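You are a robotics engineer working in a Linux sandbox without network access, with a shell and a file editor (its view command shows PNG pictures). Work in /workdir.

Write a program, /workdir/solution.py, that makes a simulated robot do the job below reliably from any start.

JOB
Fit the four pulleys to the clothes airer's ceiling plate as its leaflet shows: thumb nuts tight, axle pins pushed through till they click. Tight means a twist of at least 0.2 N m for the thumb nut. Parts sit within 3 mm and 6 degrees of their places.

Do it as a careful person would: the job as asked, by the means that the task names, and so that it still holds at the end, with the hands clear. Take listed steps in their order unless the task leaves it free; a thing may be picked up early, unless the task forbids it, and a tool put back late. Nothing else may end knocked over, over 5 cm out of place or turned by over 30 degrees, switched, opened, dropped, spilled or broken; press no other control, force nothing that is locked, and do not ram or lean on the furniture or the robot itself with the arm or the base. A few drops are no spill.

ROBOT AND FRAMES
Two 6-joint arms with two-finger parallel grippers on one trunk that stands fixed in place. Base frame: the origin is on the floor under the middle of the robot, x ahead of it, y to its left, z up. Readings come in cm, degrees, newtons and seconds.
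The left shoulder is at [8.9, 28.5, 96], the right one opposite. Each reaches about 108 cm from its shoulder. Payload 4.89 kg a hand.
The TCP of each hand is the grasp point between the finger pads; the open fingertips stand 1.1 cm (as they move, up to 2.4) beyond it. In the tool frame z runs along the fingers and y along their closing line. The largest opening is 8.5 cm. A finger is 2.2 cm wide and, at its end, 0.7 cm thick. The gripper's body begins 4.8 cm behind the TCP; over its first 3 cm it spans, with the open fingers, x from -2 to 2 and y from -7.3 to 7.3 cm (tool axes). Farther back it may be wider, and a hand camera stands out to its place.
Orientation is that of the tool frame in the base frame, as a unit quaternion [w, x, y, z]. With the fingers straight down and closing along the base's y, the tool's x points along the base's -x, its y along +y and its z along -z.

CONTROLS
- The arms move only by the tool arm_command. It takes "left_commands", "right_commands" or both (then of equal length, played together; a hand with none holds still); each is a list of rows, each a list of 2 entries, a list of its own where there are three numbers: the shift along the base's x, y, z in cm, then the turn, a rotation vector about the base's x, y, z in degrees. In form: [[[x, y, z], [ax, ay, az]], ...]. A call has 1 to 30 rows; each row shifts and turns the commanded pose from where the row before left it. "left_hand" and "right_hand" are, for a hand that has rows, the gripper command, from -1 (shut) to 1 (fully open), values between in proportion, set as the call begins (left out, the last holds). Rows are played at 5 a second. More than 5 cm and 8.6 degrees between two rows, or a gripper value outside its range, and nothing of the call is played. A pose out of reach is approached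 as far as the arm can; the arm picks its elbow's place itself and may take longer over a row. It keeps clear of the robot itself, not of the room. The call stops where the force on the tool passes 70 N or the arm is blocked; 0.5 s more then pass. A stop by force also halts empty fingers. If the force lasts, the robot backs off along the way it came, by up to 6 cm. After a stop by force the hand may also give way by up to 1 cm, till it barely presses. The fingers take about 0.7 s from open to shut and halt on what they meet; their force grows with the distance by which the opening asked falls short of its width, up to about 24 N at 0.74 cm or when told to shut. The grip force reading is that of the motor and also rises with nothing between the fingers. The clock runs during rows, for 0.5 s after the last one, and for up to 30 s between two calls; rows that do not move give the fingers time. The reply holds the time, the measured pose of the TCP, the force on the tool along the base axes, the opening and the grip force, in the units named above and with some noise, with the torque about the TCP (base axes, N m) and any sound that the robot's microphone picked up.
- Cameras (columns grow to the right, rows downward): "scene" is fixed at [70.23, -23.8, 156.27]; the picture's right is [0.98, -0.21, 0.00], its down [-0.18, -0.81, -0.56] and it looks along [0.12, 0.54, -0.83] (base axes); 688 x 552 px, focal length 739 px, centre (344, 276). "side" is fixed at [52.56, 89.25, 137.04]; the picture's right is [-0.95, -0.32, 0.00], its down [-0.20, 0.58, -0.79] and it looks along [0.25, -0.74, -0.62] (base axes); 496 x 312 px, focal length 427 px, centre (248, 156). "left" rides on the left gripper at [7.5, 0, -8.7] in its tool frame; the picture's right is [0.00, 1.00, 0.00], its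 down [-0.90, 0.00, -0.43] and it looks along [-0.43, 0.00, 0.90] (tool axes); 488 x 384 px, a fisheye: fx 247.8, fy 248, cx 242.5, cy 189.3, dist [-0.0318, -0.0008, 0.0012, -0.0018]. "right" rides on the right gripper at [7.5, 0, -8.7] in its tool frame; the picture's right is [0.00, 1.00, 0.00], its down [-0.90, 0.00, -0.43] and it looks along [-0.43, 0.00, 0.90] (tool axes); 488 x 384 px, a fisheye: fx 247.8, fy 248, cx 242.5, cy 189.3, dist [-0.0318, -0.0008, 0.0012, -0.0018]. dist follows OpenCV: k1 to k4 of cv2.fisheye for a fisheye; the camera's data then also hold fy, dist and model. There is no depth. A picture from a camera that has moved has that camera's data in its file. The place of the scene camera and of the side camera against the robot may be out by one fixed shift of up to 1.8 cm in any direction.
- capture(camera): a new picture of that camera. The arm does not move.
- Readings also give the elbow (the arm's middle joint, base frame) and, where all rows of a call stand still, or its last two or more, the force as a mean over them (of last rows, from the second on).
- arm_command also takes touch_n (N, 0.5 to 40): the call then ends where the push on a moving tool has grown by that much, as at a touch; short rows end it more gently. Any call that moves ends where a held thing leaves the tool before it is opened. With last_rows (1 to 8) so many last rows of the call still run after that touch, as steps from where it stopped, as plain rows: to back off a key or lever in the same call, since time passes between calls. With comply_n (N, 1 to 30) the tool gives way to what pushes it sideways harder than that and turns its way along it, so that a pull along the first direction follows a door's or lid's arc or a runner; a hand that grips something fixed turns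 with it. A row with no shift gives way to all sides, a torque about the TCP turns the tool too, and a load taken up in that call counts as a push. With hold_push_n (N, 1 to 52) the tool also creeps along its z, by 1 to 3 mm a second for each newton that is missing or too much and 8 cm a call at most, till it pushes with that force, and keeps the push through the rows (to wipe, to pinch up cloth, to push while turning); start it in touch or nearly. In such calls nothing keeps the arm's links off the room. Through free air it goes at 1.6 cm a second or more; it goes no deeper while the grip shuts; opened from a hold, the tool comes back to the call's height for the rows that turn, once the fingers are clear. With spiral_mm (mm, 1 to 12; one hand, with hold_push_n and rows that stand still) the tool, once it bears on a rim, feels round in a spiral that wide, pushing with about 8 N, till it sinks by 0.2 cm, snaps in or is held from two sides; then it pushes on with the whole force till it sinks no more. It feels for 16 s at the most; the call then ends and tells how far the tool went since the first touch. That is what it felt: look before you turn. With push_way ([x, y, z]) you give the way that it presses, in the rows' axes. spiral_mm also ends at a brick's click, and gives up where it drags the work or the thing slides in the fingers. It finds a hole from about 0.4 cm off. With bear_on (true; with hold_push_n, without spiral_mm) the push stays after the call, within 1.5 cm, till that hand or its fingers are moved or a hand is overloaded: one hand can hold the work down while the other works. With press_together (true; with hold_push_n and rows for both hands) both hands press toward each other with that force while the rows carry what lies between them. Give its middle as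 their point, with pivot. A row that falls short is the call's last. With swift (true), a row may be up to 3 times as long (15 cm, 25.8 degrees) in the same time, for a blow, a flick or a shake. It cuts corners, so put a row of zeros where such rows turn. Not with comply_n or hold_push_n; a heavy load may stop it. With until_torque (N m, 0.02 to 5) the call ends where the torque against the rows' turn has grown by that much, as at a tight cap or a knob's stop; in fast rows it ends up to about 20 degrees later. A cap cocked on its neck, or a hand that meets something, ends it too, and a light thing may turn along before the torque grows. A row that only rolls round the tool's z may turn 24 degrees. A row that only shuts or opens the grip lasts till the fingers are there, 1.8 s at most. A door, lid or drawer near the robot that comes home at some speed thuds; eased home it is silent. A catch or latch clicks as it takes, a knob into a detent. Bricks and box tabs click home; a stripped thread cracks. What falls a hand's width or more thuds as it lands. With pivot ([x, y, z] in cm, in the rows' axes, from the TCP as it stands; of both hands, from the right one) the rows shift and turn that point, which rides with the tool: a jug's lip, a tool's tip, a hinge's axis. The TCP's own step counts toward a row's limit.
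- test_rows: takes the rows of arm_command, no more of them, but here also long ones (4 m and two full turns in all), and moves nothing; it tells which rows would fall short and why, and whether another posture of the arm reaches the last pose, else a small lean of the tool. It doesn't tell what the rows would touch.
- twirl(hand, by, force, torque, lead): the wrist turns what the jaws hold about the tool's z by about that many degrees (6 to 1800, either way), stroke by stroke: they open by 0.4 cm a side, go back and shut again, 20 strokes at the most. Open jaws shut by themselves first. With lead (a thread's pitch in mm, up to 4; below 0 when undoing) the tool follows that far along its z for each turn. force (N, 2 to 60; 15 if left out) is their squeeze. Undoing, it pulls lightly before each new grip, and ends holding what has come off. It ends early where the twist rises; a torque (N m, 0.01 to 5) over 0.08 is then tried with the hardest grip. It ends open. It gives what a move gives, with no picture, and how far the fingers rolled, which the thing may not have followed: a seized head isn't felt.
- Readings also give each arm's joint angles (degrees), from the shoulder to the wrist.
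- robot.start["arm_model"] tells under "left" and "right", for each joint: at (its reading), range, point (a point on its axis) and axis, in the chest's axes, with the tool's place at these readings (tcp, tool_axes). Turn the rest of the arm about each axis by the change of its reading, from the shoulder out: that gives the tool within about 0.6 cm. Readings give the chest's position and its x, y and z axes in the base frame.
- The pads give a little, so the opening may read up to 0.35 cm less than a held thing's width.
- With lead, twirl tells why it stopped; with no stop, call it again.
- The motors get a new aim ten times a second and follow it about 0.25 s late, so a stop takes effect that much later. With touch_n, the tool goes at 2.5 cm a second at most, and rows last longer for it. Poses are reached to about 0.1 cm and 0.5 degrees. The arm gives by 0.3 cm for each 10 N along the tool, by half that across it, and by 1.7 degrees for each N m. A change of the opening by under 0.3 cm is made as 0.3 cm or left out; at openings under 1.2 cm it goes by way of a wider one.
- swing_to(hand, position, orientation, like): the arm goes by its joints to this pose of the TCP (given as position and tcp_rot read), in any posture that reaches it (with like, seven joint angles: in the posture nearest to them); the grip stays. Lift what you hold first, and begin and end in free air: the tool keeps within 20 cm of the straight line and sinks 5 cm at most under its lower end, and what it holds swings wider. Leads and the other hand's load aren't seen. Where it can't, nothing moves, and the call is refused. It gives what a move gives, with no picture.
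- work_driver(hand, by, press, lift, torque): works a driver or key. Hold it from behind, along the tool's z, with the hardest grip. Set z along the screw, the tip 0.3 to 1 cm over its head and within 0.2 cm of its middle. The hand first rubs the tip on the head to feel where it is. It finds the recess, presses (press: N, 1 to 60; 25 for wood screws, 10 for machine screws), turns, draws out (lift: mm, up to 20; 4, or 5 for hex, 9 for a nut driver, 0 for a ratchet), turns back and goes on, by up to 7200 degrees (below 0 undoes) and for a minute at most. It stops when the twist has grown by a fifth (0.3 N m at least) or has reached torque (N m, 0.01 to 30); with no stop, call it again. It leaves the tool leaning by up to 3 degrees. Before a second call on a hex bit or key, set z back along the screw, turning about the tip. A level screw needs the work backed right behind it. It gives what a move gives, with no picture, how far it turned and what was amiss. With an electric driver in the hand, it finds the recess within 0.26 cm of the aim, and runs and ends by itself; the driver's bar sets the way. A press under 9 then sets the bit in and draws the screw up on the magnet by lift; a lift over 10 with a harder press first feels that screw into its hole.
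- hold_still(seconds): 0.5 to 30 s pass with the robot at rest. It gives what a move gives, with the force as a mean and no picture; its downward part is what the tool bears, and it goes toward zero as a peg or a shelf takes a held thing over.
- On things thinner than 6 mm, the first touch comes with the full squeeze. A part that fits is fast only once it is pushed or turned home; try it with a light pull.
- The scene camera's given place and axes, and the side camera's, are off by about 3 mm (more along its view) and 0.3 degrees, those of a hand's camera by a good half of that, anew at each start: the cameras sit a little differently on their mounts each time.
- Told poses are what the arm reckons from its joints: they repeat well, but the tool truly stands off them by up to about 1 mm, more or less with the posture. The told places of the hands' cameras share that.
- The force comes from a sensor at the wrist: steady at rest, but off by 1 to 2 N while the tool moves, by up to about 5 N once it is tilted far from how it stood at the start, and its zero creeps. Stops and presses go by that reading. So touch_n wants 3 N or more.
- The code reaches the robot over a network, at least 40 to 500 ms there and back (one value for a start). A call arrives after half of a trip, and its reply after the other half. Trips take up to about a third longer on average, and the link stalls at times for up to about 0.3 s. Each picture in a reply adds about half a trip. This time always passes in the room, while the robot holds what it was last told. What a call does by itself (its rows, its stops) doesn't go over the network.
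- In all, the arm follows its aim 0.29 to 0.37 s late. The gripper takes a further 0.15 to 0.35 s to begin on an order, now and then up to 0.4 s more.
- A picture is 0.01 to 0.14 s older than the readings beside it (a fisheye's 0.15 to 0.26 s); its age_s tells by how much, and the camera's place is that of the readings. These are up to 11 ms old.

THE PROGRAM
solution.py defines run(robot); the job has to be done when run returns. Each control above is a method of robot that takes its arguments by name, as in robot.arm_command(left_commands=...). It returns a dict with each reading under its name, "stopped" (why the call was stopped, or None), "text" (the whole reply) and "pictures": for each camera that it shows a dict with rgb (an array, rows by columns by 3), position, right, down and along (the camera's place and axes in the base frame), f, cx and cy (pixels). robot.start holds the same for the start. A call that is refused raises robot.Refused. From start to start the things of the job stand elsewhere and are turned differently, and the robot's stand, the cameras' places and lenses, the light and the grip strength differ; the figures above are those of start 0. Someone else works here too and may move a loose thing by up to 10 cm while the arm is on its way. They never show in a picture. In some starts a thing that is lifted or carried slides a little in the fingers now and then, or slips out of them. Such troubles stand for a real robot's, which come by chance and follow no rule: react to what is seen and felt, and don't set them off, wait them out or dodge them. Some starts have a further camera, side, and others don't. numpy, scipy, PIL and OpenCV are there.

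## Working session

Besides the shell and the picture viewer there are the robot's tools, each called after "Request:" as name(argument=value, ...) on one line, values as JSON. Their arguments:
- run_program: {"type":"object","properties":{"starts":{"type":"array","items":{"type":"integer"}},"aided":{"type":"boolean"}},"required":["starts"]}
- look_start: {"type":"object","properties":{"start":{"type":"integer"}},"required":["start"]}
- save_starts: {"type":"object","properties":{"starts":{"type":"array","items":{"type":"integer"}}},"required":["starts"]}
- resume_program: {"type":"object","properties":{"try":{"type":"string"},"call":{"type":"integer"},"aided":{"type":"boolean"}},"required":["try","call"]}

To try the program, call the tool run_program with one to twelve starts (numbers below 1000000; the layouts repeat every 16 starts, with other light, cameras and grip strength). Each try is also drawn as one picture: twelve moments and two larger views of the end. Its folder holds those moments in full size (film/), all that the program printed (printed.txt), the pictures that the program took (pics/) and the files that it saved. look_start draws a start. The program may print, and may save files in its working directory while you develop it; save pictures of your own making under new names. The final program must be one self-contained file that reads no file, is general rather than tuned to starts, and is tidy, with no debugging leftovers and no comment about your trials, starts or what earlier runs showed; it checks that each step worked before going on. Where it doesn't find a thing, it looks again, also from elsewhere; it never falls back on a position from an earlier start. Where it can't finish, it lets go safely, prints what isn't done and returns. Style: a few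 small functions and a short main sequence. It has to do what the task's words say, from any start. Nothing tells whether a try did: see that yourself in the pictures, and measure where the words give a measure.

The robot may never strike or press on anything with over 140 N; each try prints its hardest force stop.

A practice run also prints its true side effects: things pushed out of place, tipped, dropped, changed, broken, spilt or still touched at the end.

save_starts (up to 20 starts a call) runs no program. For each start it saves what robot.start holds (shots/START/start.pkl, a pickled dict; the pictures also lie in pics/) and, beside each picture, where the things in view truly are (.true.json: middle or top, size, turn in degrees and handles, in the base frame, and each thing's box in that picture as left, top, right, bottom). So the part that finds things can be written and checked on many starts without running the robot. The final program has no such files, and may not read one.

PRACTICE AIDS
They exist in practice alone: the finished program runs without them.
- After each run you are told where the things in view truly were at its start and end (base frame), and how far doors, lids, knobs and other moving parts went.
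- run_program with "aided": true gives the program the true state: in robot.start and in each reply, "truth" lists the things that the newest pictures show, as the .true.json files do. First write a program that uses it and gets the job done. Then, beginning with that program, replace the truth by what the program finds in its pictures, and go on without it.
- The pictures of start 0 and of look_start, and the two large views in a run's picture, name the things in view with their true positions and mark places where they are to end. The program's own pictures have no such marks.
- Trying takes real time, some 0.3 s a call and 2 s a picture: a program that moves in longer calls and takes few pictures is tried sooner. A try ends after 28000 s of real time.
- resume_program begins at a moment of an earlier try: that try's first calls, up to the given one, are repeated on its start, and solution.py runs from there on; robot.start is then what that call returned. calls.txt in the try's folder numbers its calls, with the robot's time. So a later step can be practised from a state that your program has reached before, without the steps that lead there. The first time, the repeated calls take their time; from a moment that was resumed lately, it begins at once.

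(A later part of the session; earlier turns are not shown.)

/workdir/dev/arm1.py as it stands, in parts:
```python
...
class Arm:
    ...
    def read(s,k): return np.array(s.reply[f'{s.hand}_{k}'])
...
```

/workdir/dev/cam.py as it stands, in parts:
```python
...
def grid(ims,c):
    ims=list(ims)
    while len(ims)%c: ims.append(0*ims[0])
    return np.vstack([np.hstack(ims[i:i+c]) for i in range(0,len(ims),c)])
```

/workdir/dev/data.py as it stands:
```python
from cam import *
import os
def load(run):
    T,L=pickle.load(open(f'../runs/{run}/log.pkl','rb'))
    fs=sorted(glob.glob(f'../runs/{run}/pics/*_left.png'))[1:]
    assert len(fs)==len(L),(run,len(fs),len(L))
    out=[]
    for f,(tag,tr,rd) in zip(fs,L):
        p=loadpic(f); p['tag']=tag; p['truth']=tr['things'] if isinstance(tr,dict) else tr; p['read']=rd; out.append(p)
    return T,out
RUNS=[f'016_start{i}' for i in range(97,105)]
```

View /workdir/v/a.png

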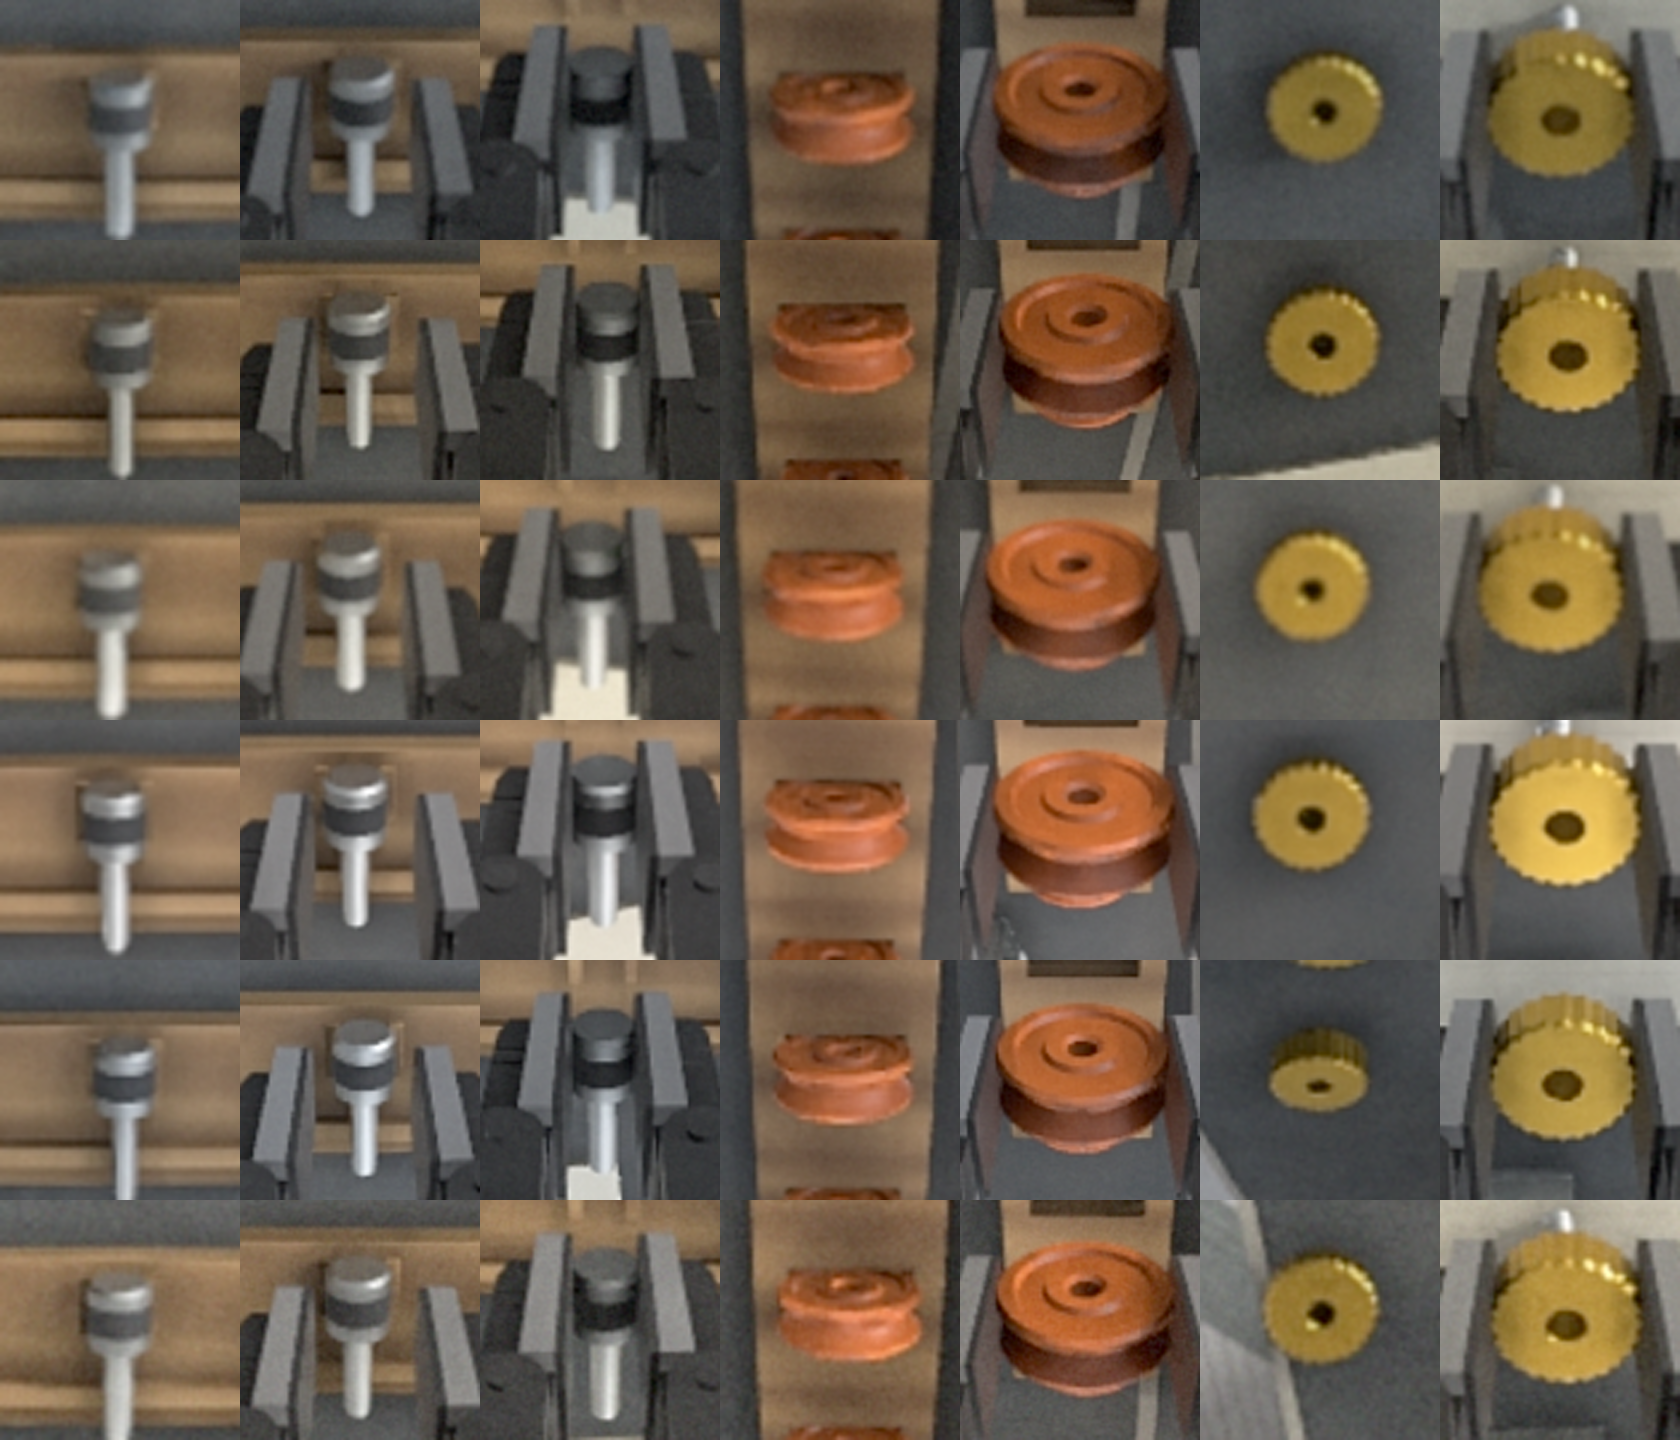

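```bash
mkdir -p /workdir/src; cd /workdir/src; cat > a_geom.py <<'E'
"""Fit four pulleys to the airer's ceiling plate: yokes, thumb nuts, wheels, axle pins.

Lengths are in cm, angles in degrees, forces in N. A pose is a 4 x 4 matrix in the base frame.
"""
import cv2
import numpy as np
from numpy.linalg import inv, norm
from scipy.ndimage import map_coordinates
from scipy.optimize import least_squares
from scipy.spatial.transform import Rotation

X, Y, Z = np.eye(3)
DOWN = np.diag([-1.0, 1.0, -1.0])


# ---------------------------------------------------------------- geometry

def turn(vector):
    return cv2.Rodrigues(np.radians(np.asarray(vector, float)))[0]


def turn_of(rotation):
    return np.degrees(Rotation.from_matrix(rotation).as_rotvec())


def frame(position=(0, 0, 0), rotation=np.eye(3)):
    pose = np.eye(4)
    pose[:3, :3], pose[:3, 3] = rotation, position
    return pose


def at(pose, points=(0, 0, 0)):
    return np.asarray(points, float) @ pose[:3, :3].T + pose[:3, 3]


def heading(pose):
    return np.degrees(np.arctan2(pose[1, 0], pose[0, 0]))


def unit(vectors):
    return vectors / (norm(vectors, axis=-1, keepdims=True) + 1e-12)


def wrap(angle, period=360):
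    return (angle + period / 2) % period - period / 2

E
cat > b_shapes.py <<'E'

# ---------------------------------------------------------------- outlines of the parts
# An outline has a row for each edge point: place, tangent, way to the brighter side, colour
# channel. It is given in the part's own frame, as seen from the point `eye` of that frame.

GREY, BLUE, BRASS, ORANGE = range(4)


def edge_rows(points, tangents, brighter, channel):
    columns = np.broadcast_arrays(points, tangents, brighter)
    return np.hstack([*columns, np.full((len(points), 1), channel)])


def line(start, end, brighter, count, channel=GREY):
    start, end = np.array(start, float), np.array(end, float)
    along = (np.arange(count)[:, None] + 0.5) / count
    return edge_rows(start + along * (end - start), unit(end - start), brighter, channel)


def rectangle(x0, x1, half_width, z, x_count, y_count):
    w = half_width
    return np.vstack([line([x0, -w, z], [x1, -w, z], Y, x_count),
                      line([x0, w, z], [x1, w, z], -Y, x_count),
                      line([x0, -w, z], [x0, w, z], X, y_count),
                      line([x1, -w, z], [x1, w, z], -X, y_count)])


def circle(centre, axis, radius, count, channel=GREY):
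    """The rim of a dark hole."""
    angle = (np.arange(count)[:, None] + 0.5) * 2 * np.pi / count
    out = np.cos(angle) * Y + np.sin(angle) * np.cross(axis, Y)
    return edge_rows(centre + radius * out, np.cross(axis, out), out, channel)


def drum(eye, axis, radius, half_length, channel):
    """The silhouette of a short cylinder about the origin."""
    ends = []
    for side in (-1, 1):
        rim = circle(side * half_length * axis, axis, radius, 40, channel)
        sight = unit(eye - rim[:, :3])
        mantle = (sight * rim[:, 6:9]).sum(1)
        rim[:, 6:9] = -rim[:, :3]
        ends.append(rim[((mantle > 0) != (side * sight @ axis > 0)) & (abs(mantle) > 0.05)])
    return np.vstack(ends)


def rod(eye, radius, x0, x1, count, channel):
    """The two sides of a bright cylinder along x."""
    side = unit(np.cross(X, eye))
    return np.vstack([line(x0 * X + s * radius * side, x1 * X + s * radius * side, -s * side,
                           count, channel) for s in (-1, 1)])


def plate_outline(eye):
    """Origin: middle of the top face; x toward the studs."""
    holes = [circle(y * Y, Z, 0.435, 10) for y in (-14.1, 14.1)]
    return np.vstack([rectangle(-4.5, 4.5, 15.5, 0, 14, 36), *holes])


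def yoke_outline(eye):
    """Origin: under the foot, midway between the cheeks; x toward the stud hole."""
    foot = np.vstack([line([1.2, -1.5, 0.3], [6, -1.5, 0.3], Y, 10),
                      line([1.2, 1.5, 0.3], [6, 1.5, 0.3], -Y, 10),
                      line([6.01, -1.5, 0.3], [6.01, 1.5, 0.3], -X, 8),
                      circle([4.6, 0, 0.3], Z, 0.32, 10)])
    seen = foot[:, 0] - 1.2 > 3.1 * (foot[:, 0] - eye[0]) / (eye[2] - 0.3)
    return np.vstack([foot[seen], rectangle(0.75, 1.05, 1.5, 3.4, 1, 6),
                      rectangle(-1.05, -0.75, 1.5, 3.4, 1, 6)])


def nut_outline(eye):
    """Origin: middle; z along the thread."""
    return np.vstack([drum(eye, Z, 1.28, 0.7, BRASS), circle(0.7 * Z, Z, 0.32, 12)])


def wheel_outline(eye):
    """Origin: middle; x along the bore."""
    return drum(eye, X, 1.85, 0.62, ORANGE)


def pin_outline(eye):
    """Origin: middle of the head; x toward the tip."""
    rows = [rod(eye, 0.28, 1.2, 3.1, 8, BLUE)]
    for x, radius, brighter in ((-0.35, 0.7, -X), (0.35, 0.7, X), (3.35, 0.2, -X)):
        rim = circle(x * X, X, radius, 20, BLUE)
        facing = rim[:, 6:9] @ unit(eye * [0, 1, 1]) > 0.5
        rim[:, 6:9] = brighter
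        rows.append(rim[facing])
    return np.vstack(rows)


def outline_at(outline, pose, eye):
    rows = outline(at(inv(pose), eye))
    rotation = pose[:3, :3].T
    return np.hstack([at(pose, rows[:, :3]), rows[:, 3:6] @ rotation, rows[:, 6:9] @ rotation,
                      rows[:, 9:]])

E
cat > c_vision.py <<'E'

# ---------------------------------------------------------------- vision

class View:
    """A fisheye picture of a hand's camera. `mount` corrects the camera's told pose."""

    def __init__(self, picture, gap, mount):
        u, _, v = np.linalg.svd(np.array([picture[k] for k in ("right", "down", "along")]).T)
        self.told = frame(picture["position"], u @ v)
        self.focal = np.array([picture["f"], picture["fy"]])
        self.centre = np.array([picture["cx"], picture["cy"]])
        self.distortion = np.r_[picture["dist"][::-1], 1]
        self.gap = gap
        self.correct(mount)
        rgb = picture["rgb"].astype(np.float32)
        r, g, b = np.moveaxis(np.log(cv2.GaussianBlur(rgb, (0, 0), 0.6) + 12), 2, 0)
        self.channels = np.array([rgb.mean(2) / 100, rgb[..., 2] / 100,
                                  np.minimum(r, g) - b, r - np.maximum(g, b)])

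    def correct(self, mount):
        self.pose = self.told @ frame(mount[:3], turn(mount[3:]))
        self.eye = at(self.pose)

    def pixels(self, points):
        q = (points - self.eye) @ self.pose[:3, :3]
        across = np.hypot(q[..., 0], q[..., 1]) + 1e-9
        angle = np.arctan2(across, q[..., 2])
        scale = angle * np.polyval(self.distortion, angle ** 2) / across
        return q[..., :2] * scale[..., None] * self.focal + self.centre

    def shows(self, pixels):
        """Which pixels lie in the picture and clear of the gripper."""
        u, v = np.moveaxis((pixels - self.centre) / self.focal, -1, 0)
        between = (abs(u) < 0.035 * self.gap) & (v < 0.52)
        return (np.hypot(u, v) < 0.94) & (v > -0.74) & ((v < 0.08) | between)

    def sample(self, channel, pixels):
        index = np.broadcast_arrays(channel, pixels[..., 1], pixels[..., 0])
        return map_coordinates(self.channels, index, order=1, mode="nearest")

    def slopes(self, channel, grid):
        """Directions of a channel's edges on a level grid of points, weak edges shorter."""
        pixels = self.pixels(grid).astype(np.float32)
        top = cv2.remap(self.channels[channel], pixels, None, cv2.INTER_LINEAR)
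        slope = np.array(np.gradient(cv2.GaussianBlur(top, (0, 0), 0.7)))
        return slope / np.sqrt((slope ** 2).sum(0) + 0.05 ** 2) * self.shows(pixels)


def scan(view, outline, centre, reach, yaws, step, count=1):
    """The best matches (score, pose) of a level part within `reach` of `centre`."""
    cells = int(reach / step)
    margin = int(norm(outline(100 * Z)[:, :2], axis=1).max() / step) + 4
    ticks = np.arange(-cells - margin, cells + margin + 1) * step
    plane = np.dstack([*np.meshgrid(ticks, ticks, indexing="ij"), np.zeros((len(ticks),) * 2)])
    size, fields = 2 * cells + 1, {}
    scores = np.zeros((len(yaws), size, size), np.float32)
    for score, yaw in zip(scores, yaws):
        rows = outline_at(outline, frame(rotation=turn(yaw * Z)), view.eye - centre)
        for row in rows:
            level = round(row[2] / step) * step if reach > 5 else round(row[2], 1)
            key = int(row[9]), level
            if key not in fields:
                fields[key] = view.slopes(key[0], plane + centre + level * Z)
            sight = view.eye - centre - row[:3]
            tangent, brighter = (w[:2] - sight[:2] * w[2] / sight[2] for w in (row[3:6], row[6:9]))
            normal = unit(tangent[::-1] * [1, -1])
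            normal *= np.sign(normal @ brighter) / len(rows)
            i, j = np.round(row[:2] / step).astype(int) + margin
            along_x, along_y = fields[key][:, i:i + size, j:j + size]
            score += float(normal[0]) * along_x + float(normal[1]) * along_y
    best, matches = scores.max(0), []
    for _ in range(count):
        i, j = np.unravel_index(best.argmax(), best.shape)
        place = centre + np.array([i - cells, j - cells, 0]) * step
        matches.append((best[i, j], frame(place, turn(yaws[scores[:, i, j].argmax()] * Z))))
        cv2.circle(best, (int(j), int(i)), int(2.2 / step), -1, -1)
    return matches


def find_edges(view, rows, window):
    """For each visible outline point: the row, the edge's pixel, its normal, whether it is there."""
    rows = rows[view.shows(view.pixels(rows[:, :3]))]
    pixel = view.pixels(rows[:, :3])
    tangent, brighter = (view.pixels(rows[:, :3] + 0.01 * rows[:, k:k + 3]) - pixel for k in (3, 6))
    normal = unit(tangent[:, ::-1] * [1, -1])
    normal *= np.sign((normal * brighter).sum(1))[:, None]
    offsets = np.arange(-window - 0.75, window + 0.8, 0.25)
    path = pixel[:, None] + offsets[:, None] * normal[:, None]
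    values = np.mean([view.sample(rows[:, 9:], path + s * unit(tangent)[:, None])
                      for s in (-0.7, 0, 0.7)], axis=0)
    rise = values[:, 6:] - values[:, :-6]
    strength = rise.max(1)
    weight = np.clip(rise - 0.7 * strength[:, None], 0, None) + 1e-9
    weight *= abs(np.arange(rise.shape[1]) - rise.argmax(1)[:, None]) < 6
    offset = weight @ offsets[3:-3] / weight.sum(1)
    found = (strength > 0.06) & (abs(offset) < window - 0.2)
    return rows, pixel + offset[:, None] * normal, normal, found


def refine(views, outline, pose, freedom, mount=None, windows=(4, 2.5, 2)):
    """Fit the pose to the edges in the views. `freedom` is how far it may shift and turn along its
    own axes. A given `mount` is fitted too, in place. Gives the pose and the share of edges met."""
    spread = np.r_[freedom, [] if mount is None else [0.2] * 3 + [0.3] * 3]
    change = np.zeros(len(spread))

    def moved(change):
        step = change * spread
        if mount is not None:
            mount[:] = step[6:]
            for view in views:
                view.correct(mount)
        return pose @ frame(step[:3], turn(step[3:6]))

    def misses(change):
        placed = moved(change)
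        return np.concatenate([((view.pixels(at(placed, points)) - pixels) * normals).sum(1)
                               for view, points, pixels, normals in seen])

    for window in windows:
        placed, seen, total = moved(change), [], 0
        for view in views:
            rows, pixels, normals, found = find_edges(view, outline_at(outline, placed, view.eye), window)
            seen.append((view, at(inv(placed), rows[found, :3]), pixels[found], normals[found]))
            total += len(rows)
        change = least_squares(lambda c: np.r_[misses(c), 0.4 * c], change, loss="soft_l1",
                               f_scale=0.4).x
    return moved(change), (abs(misses(change)) < 0.9).sum() / max(total, 16)

E
cat > ../dev/vis.py <<'E'
import glob,json,pickle,time,sys
for f in ('a_geom','b_shapes','c_vision'): exec(open(f'/workdir/src/{f}.py').read())
np.set_printoptions(suppress=True,linewidth=200,precision=2)
from data import load,RUNS
from cam import grid,loadpic
def view(p,mount=np.zeros(6),gap=None):
    v=View(p,p['read']['left_width'] if gap is None else gap,mount); v.pic=p; return v
def draw(v,outline,pose,size=None,out=300,gam=.7):
    rows=outline_at(outline,pose,v.eye); u=v.pixels(rows[:,:3]); ok=v.shows(u)
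    c=((u.max(0)+u.min(0))/2); size=size or int(np.ptp(u,axis=0).max()+24); k=out/size
    M=np.array([[k,0,out/2-k*c[0]],[0,k,out/2-k*c[1]]])
    im=(255*(v.pic['rgb'][:,:,::-1]/255.)**gam).astype(np.uint8)
    o=cv2.warpAffine(im,M,(out,out),flags=cv2.INTER_CUBIC)
    for p,g in zip(u@M[:,:2].T+M[:,2],ok): cv2.circle(o,(int(p[0]*16),int(p[1]*16)),18,(0,255,0) if g else (0,0,255),-1,cv2.LINE_AA,4)
    return o
def tpose(t):
    c=np.array(t['centre']); n=t['name']
    if 'plate' in n: return frame([c[0],c[1],72.4],turn((t['yaw']+90)*Z))
    R=turn((t['yaw']+90)*Z)
    if 'yoke' in n: return frame(np.r_[c[:2],72]-2.475*R[:,0],R)
    if 'nut' in n: return frame(c)
    if 'wheel' in n: return frame(c,R)
    if 'pin' in n: return frame(c-1.37*R[:,0],R)
def tool(p):
    q=p['read']['left_tcp_rot']; return frame(p['read']['left_position'],Rotation.from_quat([*q[1:],q[0]]).as_matrix())
E
cd ../dev; cat > t1.py <<'E'
from vis import *
M={}
for r in RUNS:
    T,P=load(r); t0=time.time()
    pl=tpose([t for t in T if 'plate' in t['name']][0])
    V=[view(p) for p in P if p['tag']=='survey']
    ms=[scan(v,plate_outline,np.array([80,20,72.4]),20,np.arange(-90,90,3),.4)[0] for v in V]
    s,pose=max(ms,key=lambda m:m[0]); v=V[int(np.argmax([m[0] for m in ms]))]
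    pose,q=refine([v],plate_outline,pose,[1,1,2,0,0,3],windows=(6,3,2))
    print(r,np.array([m[0] for m in ms]),at(pose)-at(pl),wrap(heading(pose)-heading(pl),180).round(2),round(q,2),round(time.time()-t0,1))
    mount=np.zeros(6);C=[view(p) for p in P if p['tag']=='calib']
    pose,q=refine(C,plate_outline,pose,[1,1,1,0,0,2],mount,(6,3,2,2))
    print('   calib',at(pose)-at(pl),wrap(heading(pose)-heading(pl),180).round(2),round(q,2),mount,round(time.time()-t0,1))
    for c in C+[view(p,mount,0) for p in P if 'hover' in p['tag']]:
        p2,q=refine([c],plate_outline,pose,[.5,.5,.5,0,0,2]); print('      ',c.pic['tag'],at(p2)-at(pose),(heading(p2)-heading(pose)).round(2),round(q,2))
    M[r]=mount.copy(),pose
pickle.dump(M,open('mounts.pkl','wb'))
E
python t1.py
```

```text
016_start97 [0.71 0.78 0.45 0.92] [-0.23 -0.13  0.01] 0.23 0.97 1.4
   calib [-0.04  0.    0.06] 0.08 0.98 [-0.01  0.16 -0.01  0.01  0.17  0.13] 1.5
       calib [-0.01 -0.01  0.01] -0.01 0.96
       calib [ 0.01  0.   -0.04] -0.03 1.0
       calib [-0.    0.01  0.  ] 0.03 0.99
       calib [ 0. -0. -0.] -0.01 1.0
       yoke hover [-0.05  0.02 -0.  ] 0.12 0.98
       nut hover [ 0.01  0.01 -0.03] 0.01 0.97
016_start98 [0.71 0.86 0.49 0.96] [-0.03 -0.   -0.24] -0.1 0.99 1.0
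   calib [ 0.05 -0.05  0.01] -0.22 0.99 [-0.03  0.13 -0.23 -0.   -0.16  0.08] 1.1
       calib [0.   0.   0.02] -0.02 0.97
       calib [ 0.01 -0.   -0.01] -0.08 1.0
       calib [ 0.01  0.   -0.01] 0.04 1.0
       calib [-0.    0.    0.01] 0.01 1.0
       yoke hover [-0.    0.03 -0.  ] -0.06 1.0
       nut hover [-0.    0.03  0.01] 0.01 1.0
016_start99 [0.6  0.97 0.75 0.85] [ 0.07 -0.11 -0.19] -0.15 0.97 1.2
   calib [ 0.04  0.02 -0.08] 0.05 0.97 [ 0.23  0.01 -0.08 -0.06 -0.05 -0.21] 1.3
       calib [-0.03  0.    0.04] -0.04 0.96
       calib [0.03 0.01 0.01] -0.13 1.0
       calib [ 0.01  0.01 -0.01] 0.07 0.98
       calib [ 0.01 -0.01 -0.03] 0.02 1.0
       yoke hover [ 0.01  0.02 -0.01] -0.02 1.0
       nut hover [-0.    0.03 -0.01] 0.02 0.99
016_start100 [0.74 0.6  0.43 0.97] [-0.55 -0.13 -0.02] -0.26 1.0 1.2
   calib [-0.11 -0.03  0.05] -0.19 1.0 [-0.03  0.27  0.15 -0.11  0.16  0.  ] 1.4
       calib [ 0.   -0.    0.01] -0.0 1.0
       calib [ 0.01 -0.    0.  ] -0.1 0.98
       calib [ 0.  0. -0.] 0.05 1.0
       calib [ 0.01  0.   -0.04] 0.0 1.0
       yoke hover [-0.    0.04 -0.01] -0.07 0.98
       nut hover [0.   0.02 0.01] -0.01 1.0
016_start101 [0.67 0.62 0.59 0.97] [ 0.07 -0.   -0.22] 0.58 1.0 1.0
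   calib [-0.06 -0.03  0.01] 0.53 0.97 [-0.09 -0.04 -0.29 -0.03  0.14  0.01] 1.1
       calib [-0.    0.    0.01] 0.02 0.96
       calib [ 0. -0.  0.] -0.01 1.0
       calib [ 0.  0. -0.] -0.01 0.94
       calib [ 0.01 -0.   -0.03] 0.02 1.0
       yoke hover [ 0.03  0.04 -0.02] -0.06 0.79
       nut hover [-0.07  0.    0.04] 0.03 1.0
016_start102 [0.84 0.87 0.31 0.96] [-0.24 -0.05  0.14] -0.14 1.0 1.1
   calib [-0.1  -0.02  0.  ] 0.02 0.97 [-0.14 -0.02  0.17 -0.02  0.27 -0.1 ] 1.2
       calib [0.   0.   0.02] -0.01 0.97
       calib [ 0.01 -0.01 -0.02] -0.05 1.0
       calib [ 0.  0. -0.] 0.02 0.94
       calib [ 0.01  0.   -0.03] 0.03 1.0
       yoke hover [-0.05  0.08 -0.02] 0.14 0.89
       nut hover [0.01 0.02 0.04] -0.01 1.0
016_start103 [0.85 0.7  0.36 0.97] [-0.19 -0.13 -0.  ] -0.17 1.0 1.2
   calib [-0.06  0.02 -0.01] -0.03 0.99 [ 0.06 -0.04  0.02 -0.24  0.11 -0.1 ] 1.3
       calib [ 0.01 -0.    0.  ] -0.05 0.98
       calib [-0.   -0.01 -0.  ] -0.01 1.0
       calib [-0.    0.01  0.  ] 0.06 1.0
       calib [ 0.01  0.01 -0.05] 0.01 1.0
       yoke hover [-0.04 -0.   -0.  ] -0.23 0.89
       nut hover [-0.02 -0.    0.01] 0.07 0.99
016_start104 [0.97 0.39 0.33 0.97] [-0.04  0.02  0.09] -0.48 1.0 1.2
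   calib [ 0.08  0.04 -0.02] -0.34 1.0 [-0.05  0.02  0.12 -0.06  0.08 -0.03] 1.3
       calib [-0.01 -0.01  0.01] 0.01 1.0
       calib [ 0.02  0.   -0.01] -0.11 1.0
       calib [ 0.  0. -0.] 0.02 0.99
       calib [ 0.01 -0.   -0.02] 0.02 1.0
       yoke hover [-0.    0.02 -0.  ] -0.02 0.83
       nut hover [-0.05  0.    0.01] -0.0 1.0
```

```bash
cd /workdir/dev; cat > t2.py <<'E'
from vis import *
M=pickle.load(open('mounts.pkl','rb'))
K={'yoke':(yoke_outline,0,np.arange(-180,180,10)),'nut':(nut_outline,.7,[0]),'wheel':(wheel_outline,2.4,np.arange(-90,90,20)),'pin':(pin_outline,1.5,np.arange(-180,180,10))}
for name in sys.argv[1:]:
  ol,h,yaws=K[name]
  for r in RUNS:
    T,P=load(r); t0=time.time(); mount,pl=M[r]
    tr=[tpose(t) for t in T if name in t['name']]
    V=[view(p,mount) for p in P if p['tag']=='survey']
    good=[[] for _ in tr]; bad=[]
    for v in V:
        for s,pose in scan(v,ol,np.array([80,22,72.+h]),34,yaws,.2,8):
            p2,q=refine([v],ol,pose,[.5,.5,0,0,0,8],windows=(2.5,2))
            d=[norm(at(p2)-at(t)) for t in tr]; i=int(np.argmin(d))
            if d[i]<1: good[i].append(f'{s:.2f}/{q:.2f}')
            else: bad.append((round(float(s),2),round(float(q),2),tuple(int(x) for x in at(p2)[:2].round())))
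    print(name,r[-3:],round(time.time()-t0,1),[sorted(g)[::-1][:2] for g in good],'\n       BAD',sorted(bad)[::-1][:5])
E
python t2.py yoke nut
```

```text
yoke t97 1.7 [['0.83/1.00', '0.79/0.95'], ['0.81/0.98', '0.79/1.00'], ['0.89/1.00', '0.79/0.96'], ['0.74/1.00', '0.74/0.97']] 
       BAD [(0.5, 0.35, (72, 26)), (0.49, 0.47, (90, 42)), (0.48, 0.46, (91, 13)), (0.47, 0.41, (94, 37)), (0.46, 0.48, (95, 6))]
yoke t98 1.7 [['0.87/1.00', '0.80/1.00'], ['0.79/0.98', '0.76/0.96'], ['0.74/1.00', '0.73/1.00'], ['0.84/1.00', '0.83/0.98']] 
       BAD [(0.58, 0.39, (68, 9)), (0.55, 0.52, (95, 24)), (0.51, 0.34, (91, 21)), (0.49, 0.44, (97, 16)), (0.49, 0.42, (69, 21))]
yoke t99 1.8 [['0.83/1.00', '0.79/0.96'], ['0.78/0.89', '0.77/0.97'], ['0.80/1.00', '0.74/0.98'], ['0.80/0.94', '0.77/0.93']] 
       BAD [(0.56, 0.5, (97, 26)), (0.53, 0.26, (75, 23)), (0.52, 0.5, (101, 34)), (0.51, 0.4, (75, 28)), (0.51, 0.34, (98, 17))]
yoke 100 1.6 [['0.76/0.98', '0.71/0.94'], ['0.77/1.00', '0.76/1.00'], ['0.84/1.00', '0.73/0.94'], ['0.92/1.00', '0.91/1.00']] 
       BAD [(0.58, 0.39, (68, 27)), (0.53, 0.47, (93, 16)), (0.53, 0.42, (93, 16)), (0.5, 0.55, (69, 27)), (0.49, 0.45, (67, 22))]
yoke 101 1.8 [['0.88/1.00', '0.81/0.98'], ['0.93/1.00', '0.92/1.00'], ['0.77/0.97', '0.76/0.94'], ['0.83/1.00', '0.82/1.00']] 
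       BAD [(0.54, 0.45, (86, 32)), (0.51, 0.56, (100, 11)), (0.51, 0.48, (79, 31)), (0.51, 0.47, (69, 22)), (0.5, 0.59, (85, 37))]
yoke 102 1.6 [['0.75/0.98', '0.69/0.98'], ['0.80/1.00', '0.79/1.00'], ['0.83/1.00', '0.72/0.98'], ['0.82/0.98', '0.78/1.00']] 
       BAD [(0.57, 0.47, (66, 9)), (0.52, 0.48, (94, 10)), (0.52, 0.45, (90, 29)), (0.5, 0.41, (68, 20)), (0.49, 0.45, (94, 48))]
yoke 103 1.5 [['0.81/1.00', '0.58/0.97'], ['0.87/1.00', '0.84/0.96'], ['0.85/1.00', '0.79/0.98'], ['0.76/0.97', '0.75/1.00']] 
       BAD [(0.52, 0.48, (91, 37)), (0.51, 0.44, (98, 26)), (0.49, 0.56, (96, 37)), (0.49, 0.39, (92, 29)), (0.48, 0.42, (69, 43))]
yoke 104 1.8 [['0.81/1.00', '0.75/0.95'], ['0.84/0.98', '0.84/0.95'], ['0.86/1.00', '0.79/0.98'], ['0.85/1.00', '0.77/0.97']] 
       BAD [(0.53, 0.36, (89, 6)), (0.52, 0.43, (61, 20)), (0.48, 0.41, (90, 32)), (0.47, 0.56, (94, 13)), (0.47, 0.47, (92, 27))]Traceback (most recent call last):
  File "/workdir/dev/t2.py", line 12, in <module>
    for s,pose in scan(v,ol,np.array([80,22,72.+h]),34,yaws,.2,8):
                  ~~~~^^^^^^^^^^^^^^^^^^^^^^^^^^^^^^^^^^^^^^^^^^^
  File "<string>", line 70, in scan
ValueError: operands could not be broadcast together with shapes (341,341) (341,340) (341,341) 
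```

```bash
cd /workdir/dev; python t2.py wheel pin
```

```text
wheel t97 1.7 [['0.78/0.45'], ['0.79/0.92', '0.71/0.59'], ['0.83/0.51', '0.80/0.77'], ['0.83/0.47']] 
       BAD [(0.79, 0.56, (91, 56)), (0.76, 0.85, (83, 48)), (0.75, 0.74, (72, 20)), (0.67, 0.39, (59, 29)), (0.66, 0.64, (71, 37))]
wheel t98 1.6 [['0.86/0.90', '0.85/0.80'], ['0.85/0.92', '0.83/0.69'], ['0.86/0.87', '0.82/0.56'], ['0.84/0.89', '0.82/0.66']] 
       BAD [(0.89, 0.62, (86, 55)), (0.79, 0.64, (82, 51)), (0.77, 0.68, (83, 52)), (0.77, 0.66, (87, 56)), (0.76, 0.56, (69, 56))]
wheel t99 1.6 [['0.83/1.00', '0.82/0.79'], ['0.81/0.61', '0.79/0.68'], ['0.75/0.57', '0.67/0.69'], ['0.74/0.66', '0.73/0.68']] 
       BAD [(0.81, 0.59, (87, 51)), (0.79, 0.65, (82, 57)), (0.77, 0.56, (92, 55)), (0.75, 0.67, (83, 57)), (0.74, 0.46, (97, 50))]
wheel 100 1.6 [['0.83/0.61', '0.78/0.67'], ['0.86/0.79', '0.84/0.71'], ['0.86/1.00', '0.85/0.77'], ['0.88/0.92', '0.86/0.59']] 
       BAD [(0.86, 0.56, (86, 56)), (0.75, 0.71, (82, 51)), (0.75, 0.39, (91, 50)), (0.74, 0.63, (87, 56)), (0.72, 0.44, (70, 34))]
wheel 101 1.3 [['0.85/0.79', '0.83/0.74'], ['0.85/0.62', '0.84/0.87'], ['0.86/0.62', '0.84/0.84'], ['0.86/0.82', '0.83/0.85']] 
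       BAD [(0.83, 0.56, (86, 55)), (0.76, 0.71, (69, 33)), (0.75, 0.82, (82, 52)), (0.74, 0.59, (68, 15)), (0.72, 0.66, (87, 56))]
wheel 102 1.5 [['0.77/0.74'], ['0.78/0.92', '0.66/0.57'], ['0.80/0.68', '0.77/0.85'], ['0.84/0.77']] 
       BAD [(0.71, 0.92, (80, 53)), (0.7, 0.87, (85, 53)), (0.69, 0.61, (68, 26)), (0.69, 0.49, (80, 50)), (0.63, 0.5, (59, 24))]
wheel 103 1.6 [['0.75/0.84'], ['0.76/1.00'], ['0.78/0.97', '0.77/0.90'], ['0.83/0.62', '0.78/0.77']] 
       BAD [(0.73, 0.5, (80, 47)), (0.65, 0.29, (59, 31)), (0.63, 0.46, (59, 28)), (0.62, 0.41, (69, 26)), (0.6, 0.53, (60, 19))]
wheel 104 1.8 [['0.80/0.77', '0.79/0.71'], ['0.83/0.74', '0.77/0.87'], ['0.83/0.49', '0.81/0.74'], ['0.83/0.82', '0.82/0.79']] 
       BAD [(0.86, 0.56, (86, 51)), (0.76, 0.74, (87, 52)), (0.74, 0.59, (82, 57)), (0.72, 0.76, (63, 56)), (0.7, 0.66, (77, 52))]
pin t97 1.3 [['0.82/1.00', '0.79/1.00'], ['0.82/1.00', '0.80/1.00'], ['0.82/1.00', '0.81/0.97']] 
       BAD [(0.83, 0.97, (71, 21)), (0.82, 0.95, (71, 21)), (0.81, 0.76, (91, 18)), (0.8, 0.46, (90, 9)), (0.79, 0.62, (74, 26))]
pin t98 1.6 [['0.84/0.79', '0.83/0.97'], ['0.87/0.84', '0.83/0.86'], ['0.86/0.82', '0.85/1.00']] 
       BAD [(0.86, 0.76, (67, 10)), (0.85, 1.0, (67, 10)), (0.84, 0.81, (70, 15)), (0.83, 0.62, (70, 15)), (0.82, 0.65, (70, 10))]
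pin t99 1.4 [['0.87/0.97', '0.83/1.00'], ['0.89/1.00', '0.87/1.00'], ['0.90/1.00', '0.84/1.00']] 
       BAD [(0.9, 1.0, (76, 13)), (0.83, 1.0, (75, 13)), (0.82, 0.71, (79, 13)), (0.8, 0.43, (98, 17)), (0.77, 0.74, (79, 13))]
pin 100 1.6 [['0.88/1.00', '0.87/0.97'], ['0.88/1.00', '0.88/0.95'], ['0.88/1.00', '0.87/1.00']] 
       BAD [(0.89, 1.0, (65, 18)), (0.87, 0.95, (65, 18)), (0.85, 0.79, (69, 22)), (0.85, 0.71, (69, 22)), (0.84, 0.7, (68, 17))]
pin 101 1.3 [['0.87/0.95', '0.82/0.92'], ['0.86/0.85', '0.85/0.95'], ['0.87/1.00', '0.84/0.82']] 
       BAD [(0.88, 0.76, (67, 17)), (0.87, 0.97, (67, 17)), (0.84, 0.89, (71, 27)), (0.84, 0.57, (71, 17)), (0.83, 0.65, (71, 22))]
pin 102 1.4 [['0.89/1.00', '0.87/0.94'], ['0.87/0.92', '0.85/1.00'], ['0.90/1.00', '0.87/0.91']] 
       BAD [(0.91, 0.86, (65, 10)), (0.9, 0.97, (65, 10)), (0.87, 0.86, (68, 9)), (0.87, 0.65, (69, 14)), (0.86, 0.7, (70, 19))]
pin 103 1.3 [['0.80/0.89', '0.78/0.73'], ['0.79/0.76', '0.78/0.74'], ['0.82/0.73']] 
       BAD [(0.81, 0.76, (67, 28)), (0.81, 0.7, (67, 28)), (0.81, 0.59, (71, 33)), (0.81, 0.57, (70, 37)), (0.8, 0.38, (71, 27))]
pin 104 1.4 [['0.84/0.92'], ['0.85/1.00'], ['0.83/1.00']] 
       BAD [(0.85, 0.81, (63, 8)), (0.85, 0.74, (63, 13)), (0.85, 0.7, (63, 18)), (0.82, 0.51, (87, 10)), (0.8, 1.0, (60, 3))]
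```

```bash
cd /workdir/dev; sed -i 's/\/ step) + 4$/\/ step * 1.5) + 2/' ../src/c_vision.py; cat > t3.py <<'E'
from vis import *
M=pickle.load(open('mounts.pkl','rb'))
ims=[]
for r in RUNS:
    T,P=load(r); mount,pl=M[r]
    p=[p for p in P if p['tag']=='survey'][0]
    rgb=p['rgb'].astype(np.float32); r_,g,b=np.moveaxis(np.log(cv2.GaussianBlur(rgb,(0,0),.6)+12),2,0)
    v=view(p,mount); w=v.pixels(at(pl,[-2,0,0])).astype(int); W=np.log(rgb[w[1]-2:w[1]+3,w[0]-2:w[0]+3].mean((0,1))+12); print(r,np.exp(W)-12)
    if r[-2:] in('97','98','00','03'):
      for c in (r_-g,g-b,2*r_-2*g-np.clip(b-g+.2,0,None)*4-1,np.clip(g-b-.55,0,None)*2-np.clip(r_-g-.35,0,None)*6):
        ims.append(cv2.applyColorMap((np.clip(c[20:260]/1.2,0,1)*255).astype(np.uint8),cv2.COLORMAP_JET))
cv2.imwrite('../v/a.png',grid(ims,4))
E
python t3.py
```

```text
016_start97 [151.6 152.8 141.8]
016_start98 [174.08 165.6  136.68]
016_start99 [201.84 190.68 160.12]
016_start100 [231.12 222.48 200.48]
016_start101 [176.68 176.   164.16]
016_start102 [199.28 191.32 166.56]
016_start103 [177.32 167.76 145.08]
016_start104 [219.4 217.4 198. ]
```

View /workdir/v/a.png

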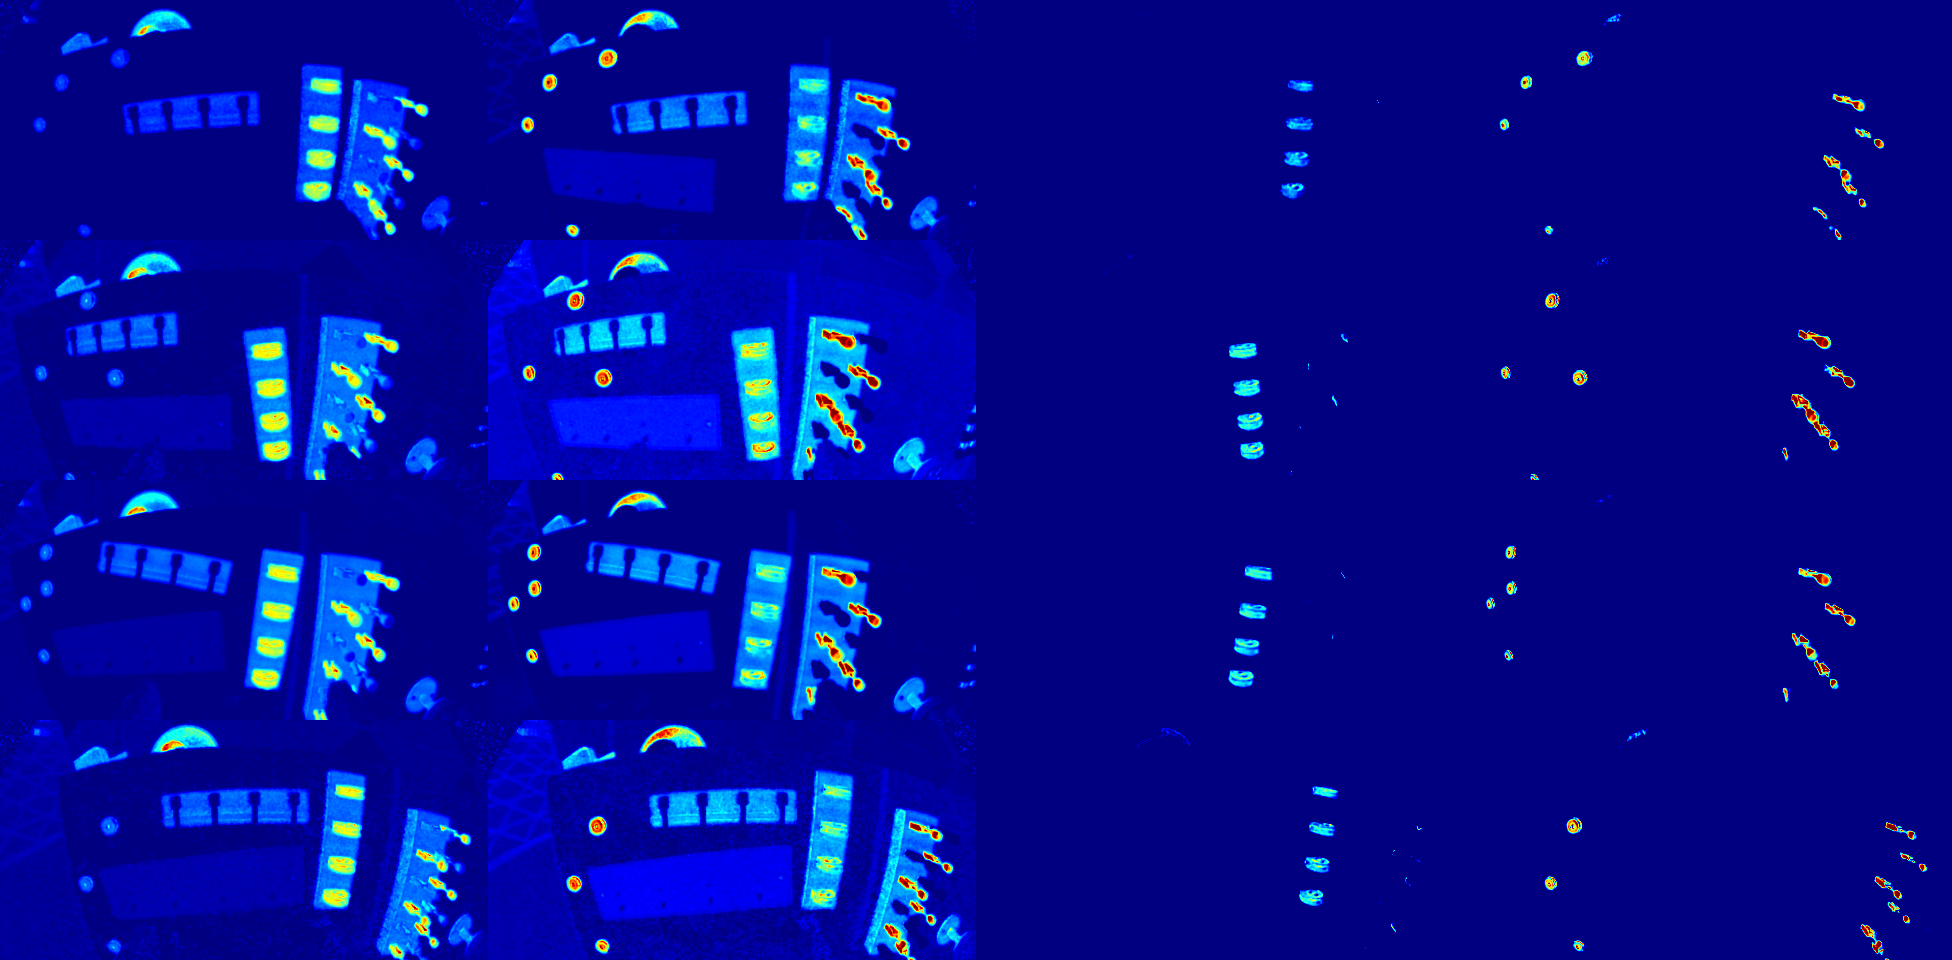

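```bash
cd /workdir/dev; python - <<'E'
s=open('../src/c_vision.py').read()
a=s.index('        r, g, b = np.moveaxis'); b=s.index('    def correct')
s=s[:a]+'''        tints = -np.diff(np.log(cv2.GaussianBlur(rgb, (0, 0), 0.6) + 8))
        red, yellow = np.moveaxis(tints - np.median(tints[20:200, 80:-80], axis=(0, 1)), 2, 0)
        self.channels = np.array([rgb.mean(2) / 100, rgb[..., 2] / 100,
                                  np.clip(yellow - red - 0.25, 0, 0.6),
                                  np.clip(np.minimum(red - 0.42, yellow - 0.1), 0, 0.3) * 2])

'''+s[b:]
open('../src/c_vision.py','w').write(s)
s=open('../src/b_shapes.py').read()
s=s.replace('''    return drum(eye, X, 1.85, 0.62, ORANGE)
''','''    rim = drum(eye, X, 1.85, 0.62, ORANGE)
    bore = circle(np.sign(eye[0]) * 0.62 * X, X, 0.32, 12)
    return np.vstack([rim[rim[:, 2] > -1.0], bore[:12 * int(abs(unit(eye)[0]) > 0.45)]])
''')
open('../src/b_shapes.py','w').write(s)
E
cat > t4.py <<'E'
from vis import *
M=pickle.load(open('mounts.pkl','rb'))
K={'yoke':(yoke_outline,0,np.arange(-180,180,10)),'nut':(nut_outline,.7,[0]),'wheel':(wheel_outline,2.4,np.arange(-90,90,10)),'pin':(pin_outline,1.5,np.arange(-180,180,10))}
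ims=[]
for name in sys.argv[1:]:
  ol,h,yaws=K[name]; D=[]
  for r in RUNS:
    T,P=load(r); mount,pl=M[r]
    for k,p in enumerate([p for p in P if p['tag']==name]):
        tr=[tpose(t) for t in p['truth'] if name in t['name']]; v=view(p,mount)
        t=min(tr,key=lambda t:norm(v.pixels(at(t))-[242,180]))
        s,pose=scan(v,ol,np.r_[at(t)[:2]+[.4,-.3],72+h],2,yaws,.1)[0]
        p2,q=refine([v],ol,pose,[.5,.5,0,0,0,8*(name!='nut')],windows=(2.5,2))
        d=inv(t)@p2; dy=wrap(heading(d),180 if name=='wheel' else 360); D.append(np.r_[at(d),dy,s,q])
        if k==1 : ims.append(draw(v,ol,p2,out=240))
  D=np.array(D); print(name,len(D),'mean',D.mean(0),'sd',D.std(0),'min',D.min(0),'max',D.max(0))
cv2.imwrite('../v/a.png',grid(ims,8))
E
python t4.py yoke nut wheel pin
```

```text
yoke 32 mean [-0.03 -0.    0.   -0.11  0.86  0.97] sd [0.06 0.05 0.   0.35 0.07 0.04] min [-0.15 -0.11  0.   -0.84  0.72  0.85] max [0.04 0.1  0.   0.5  0.96 1.  ]Traceback (most recent call last):
  File "/workdir/dev/t4.py", line 12, in <module>
    s,pose=scan(v,ol,np.r_[at(t)[:2]+[.4,-.3],72+h],2,yaws,.1)[0]
           ~~~~^^^^^^^^^^^^^^^^^^^^^^^^^^^^^^^^^^^^^^^^^^^^^^^
  File "<string>", line 72, in scan
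ValueError: operands could not be broadcast together with shapes (41,41) (41,34) (41,41) 
```

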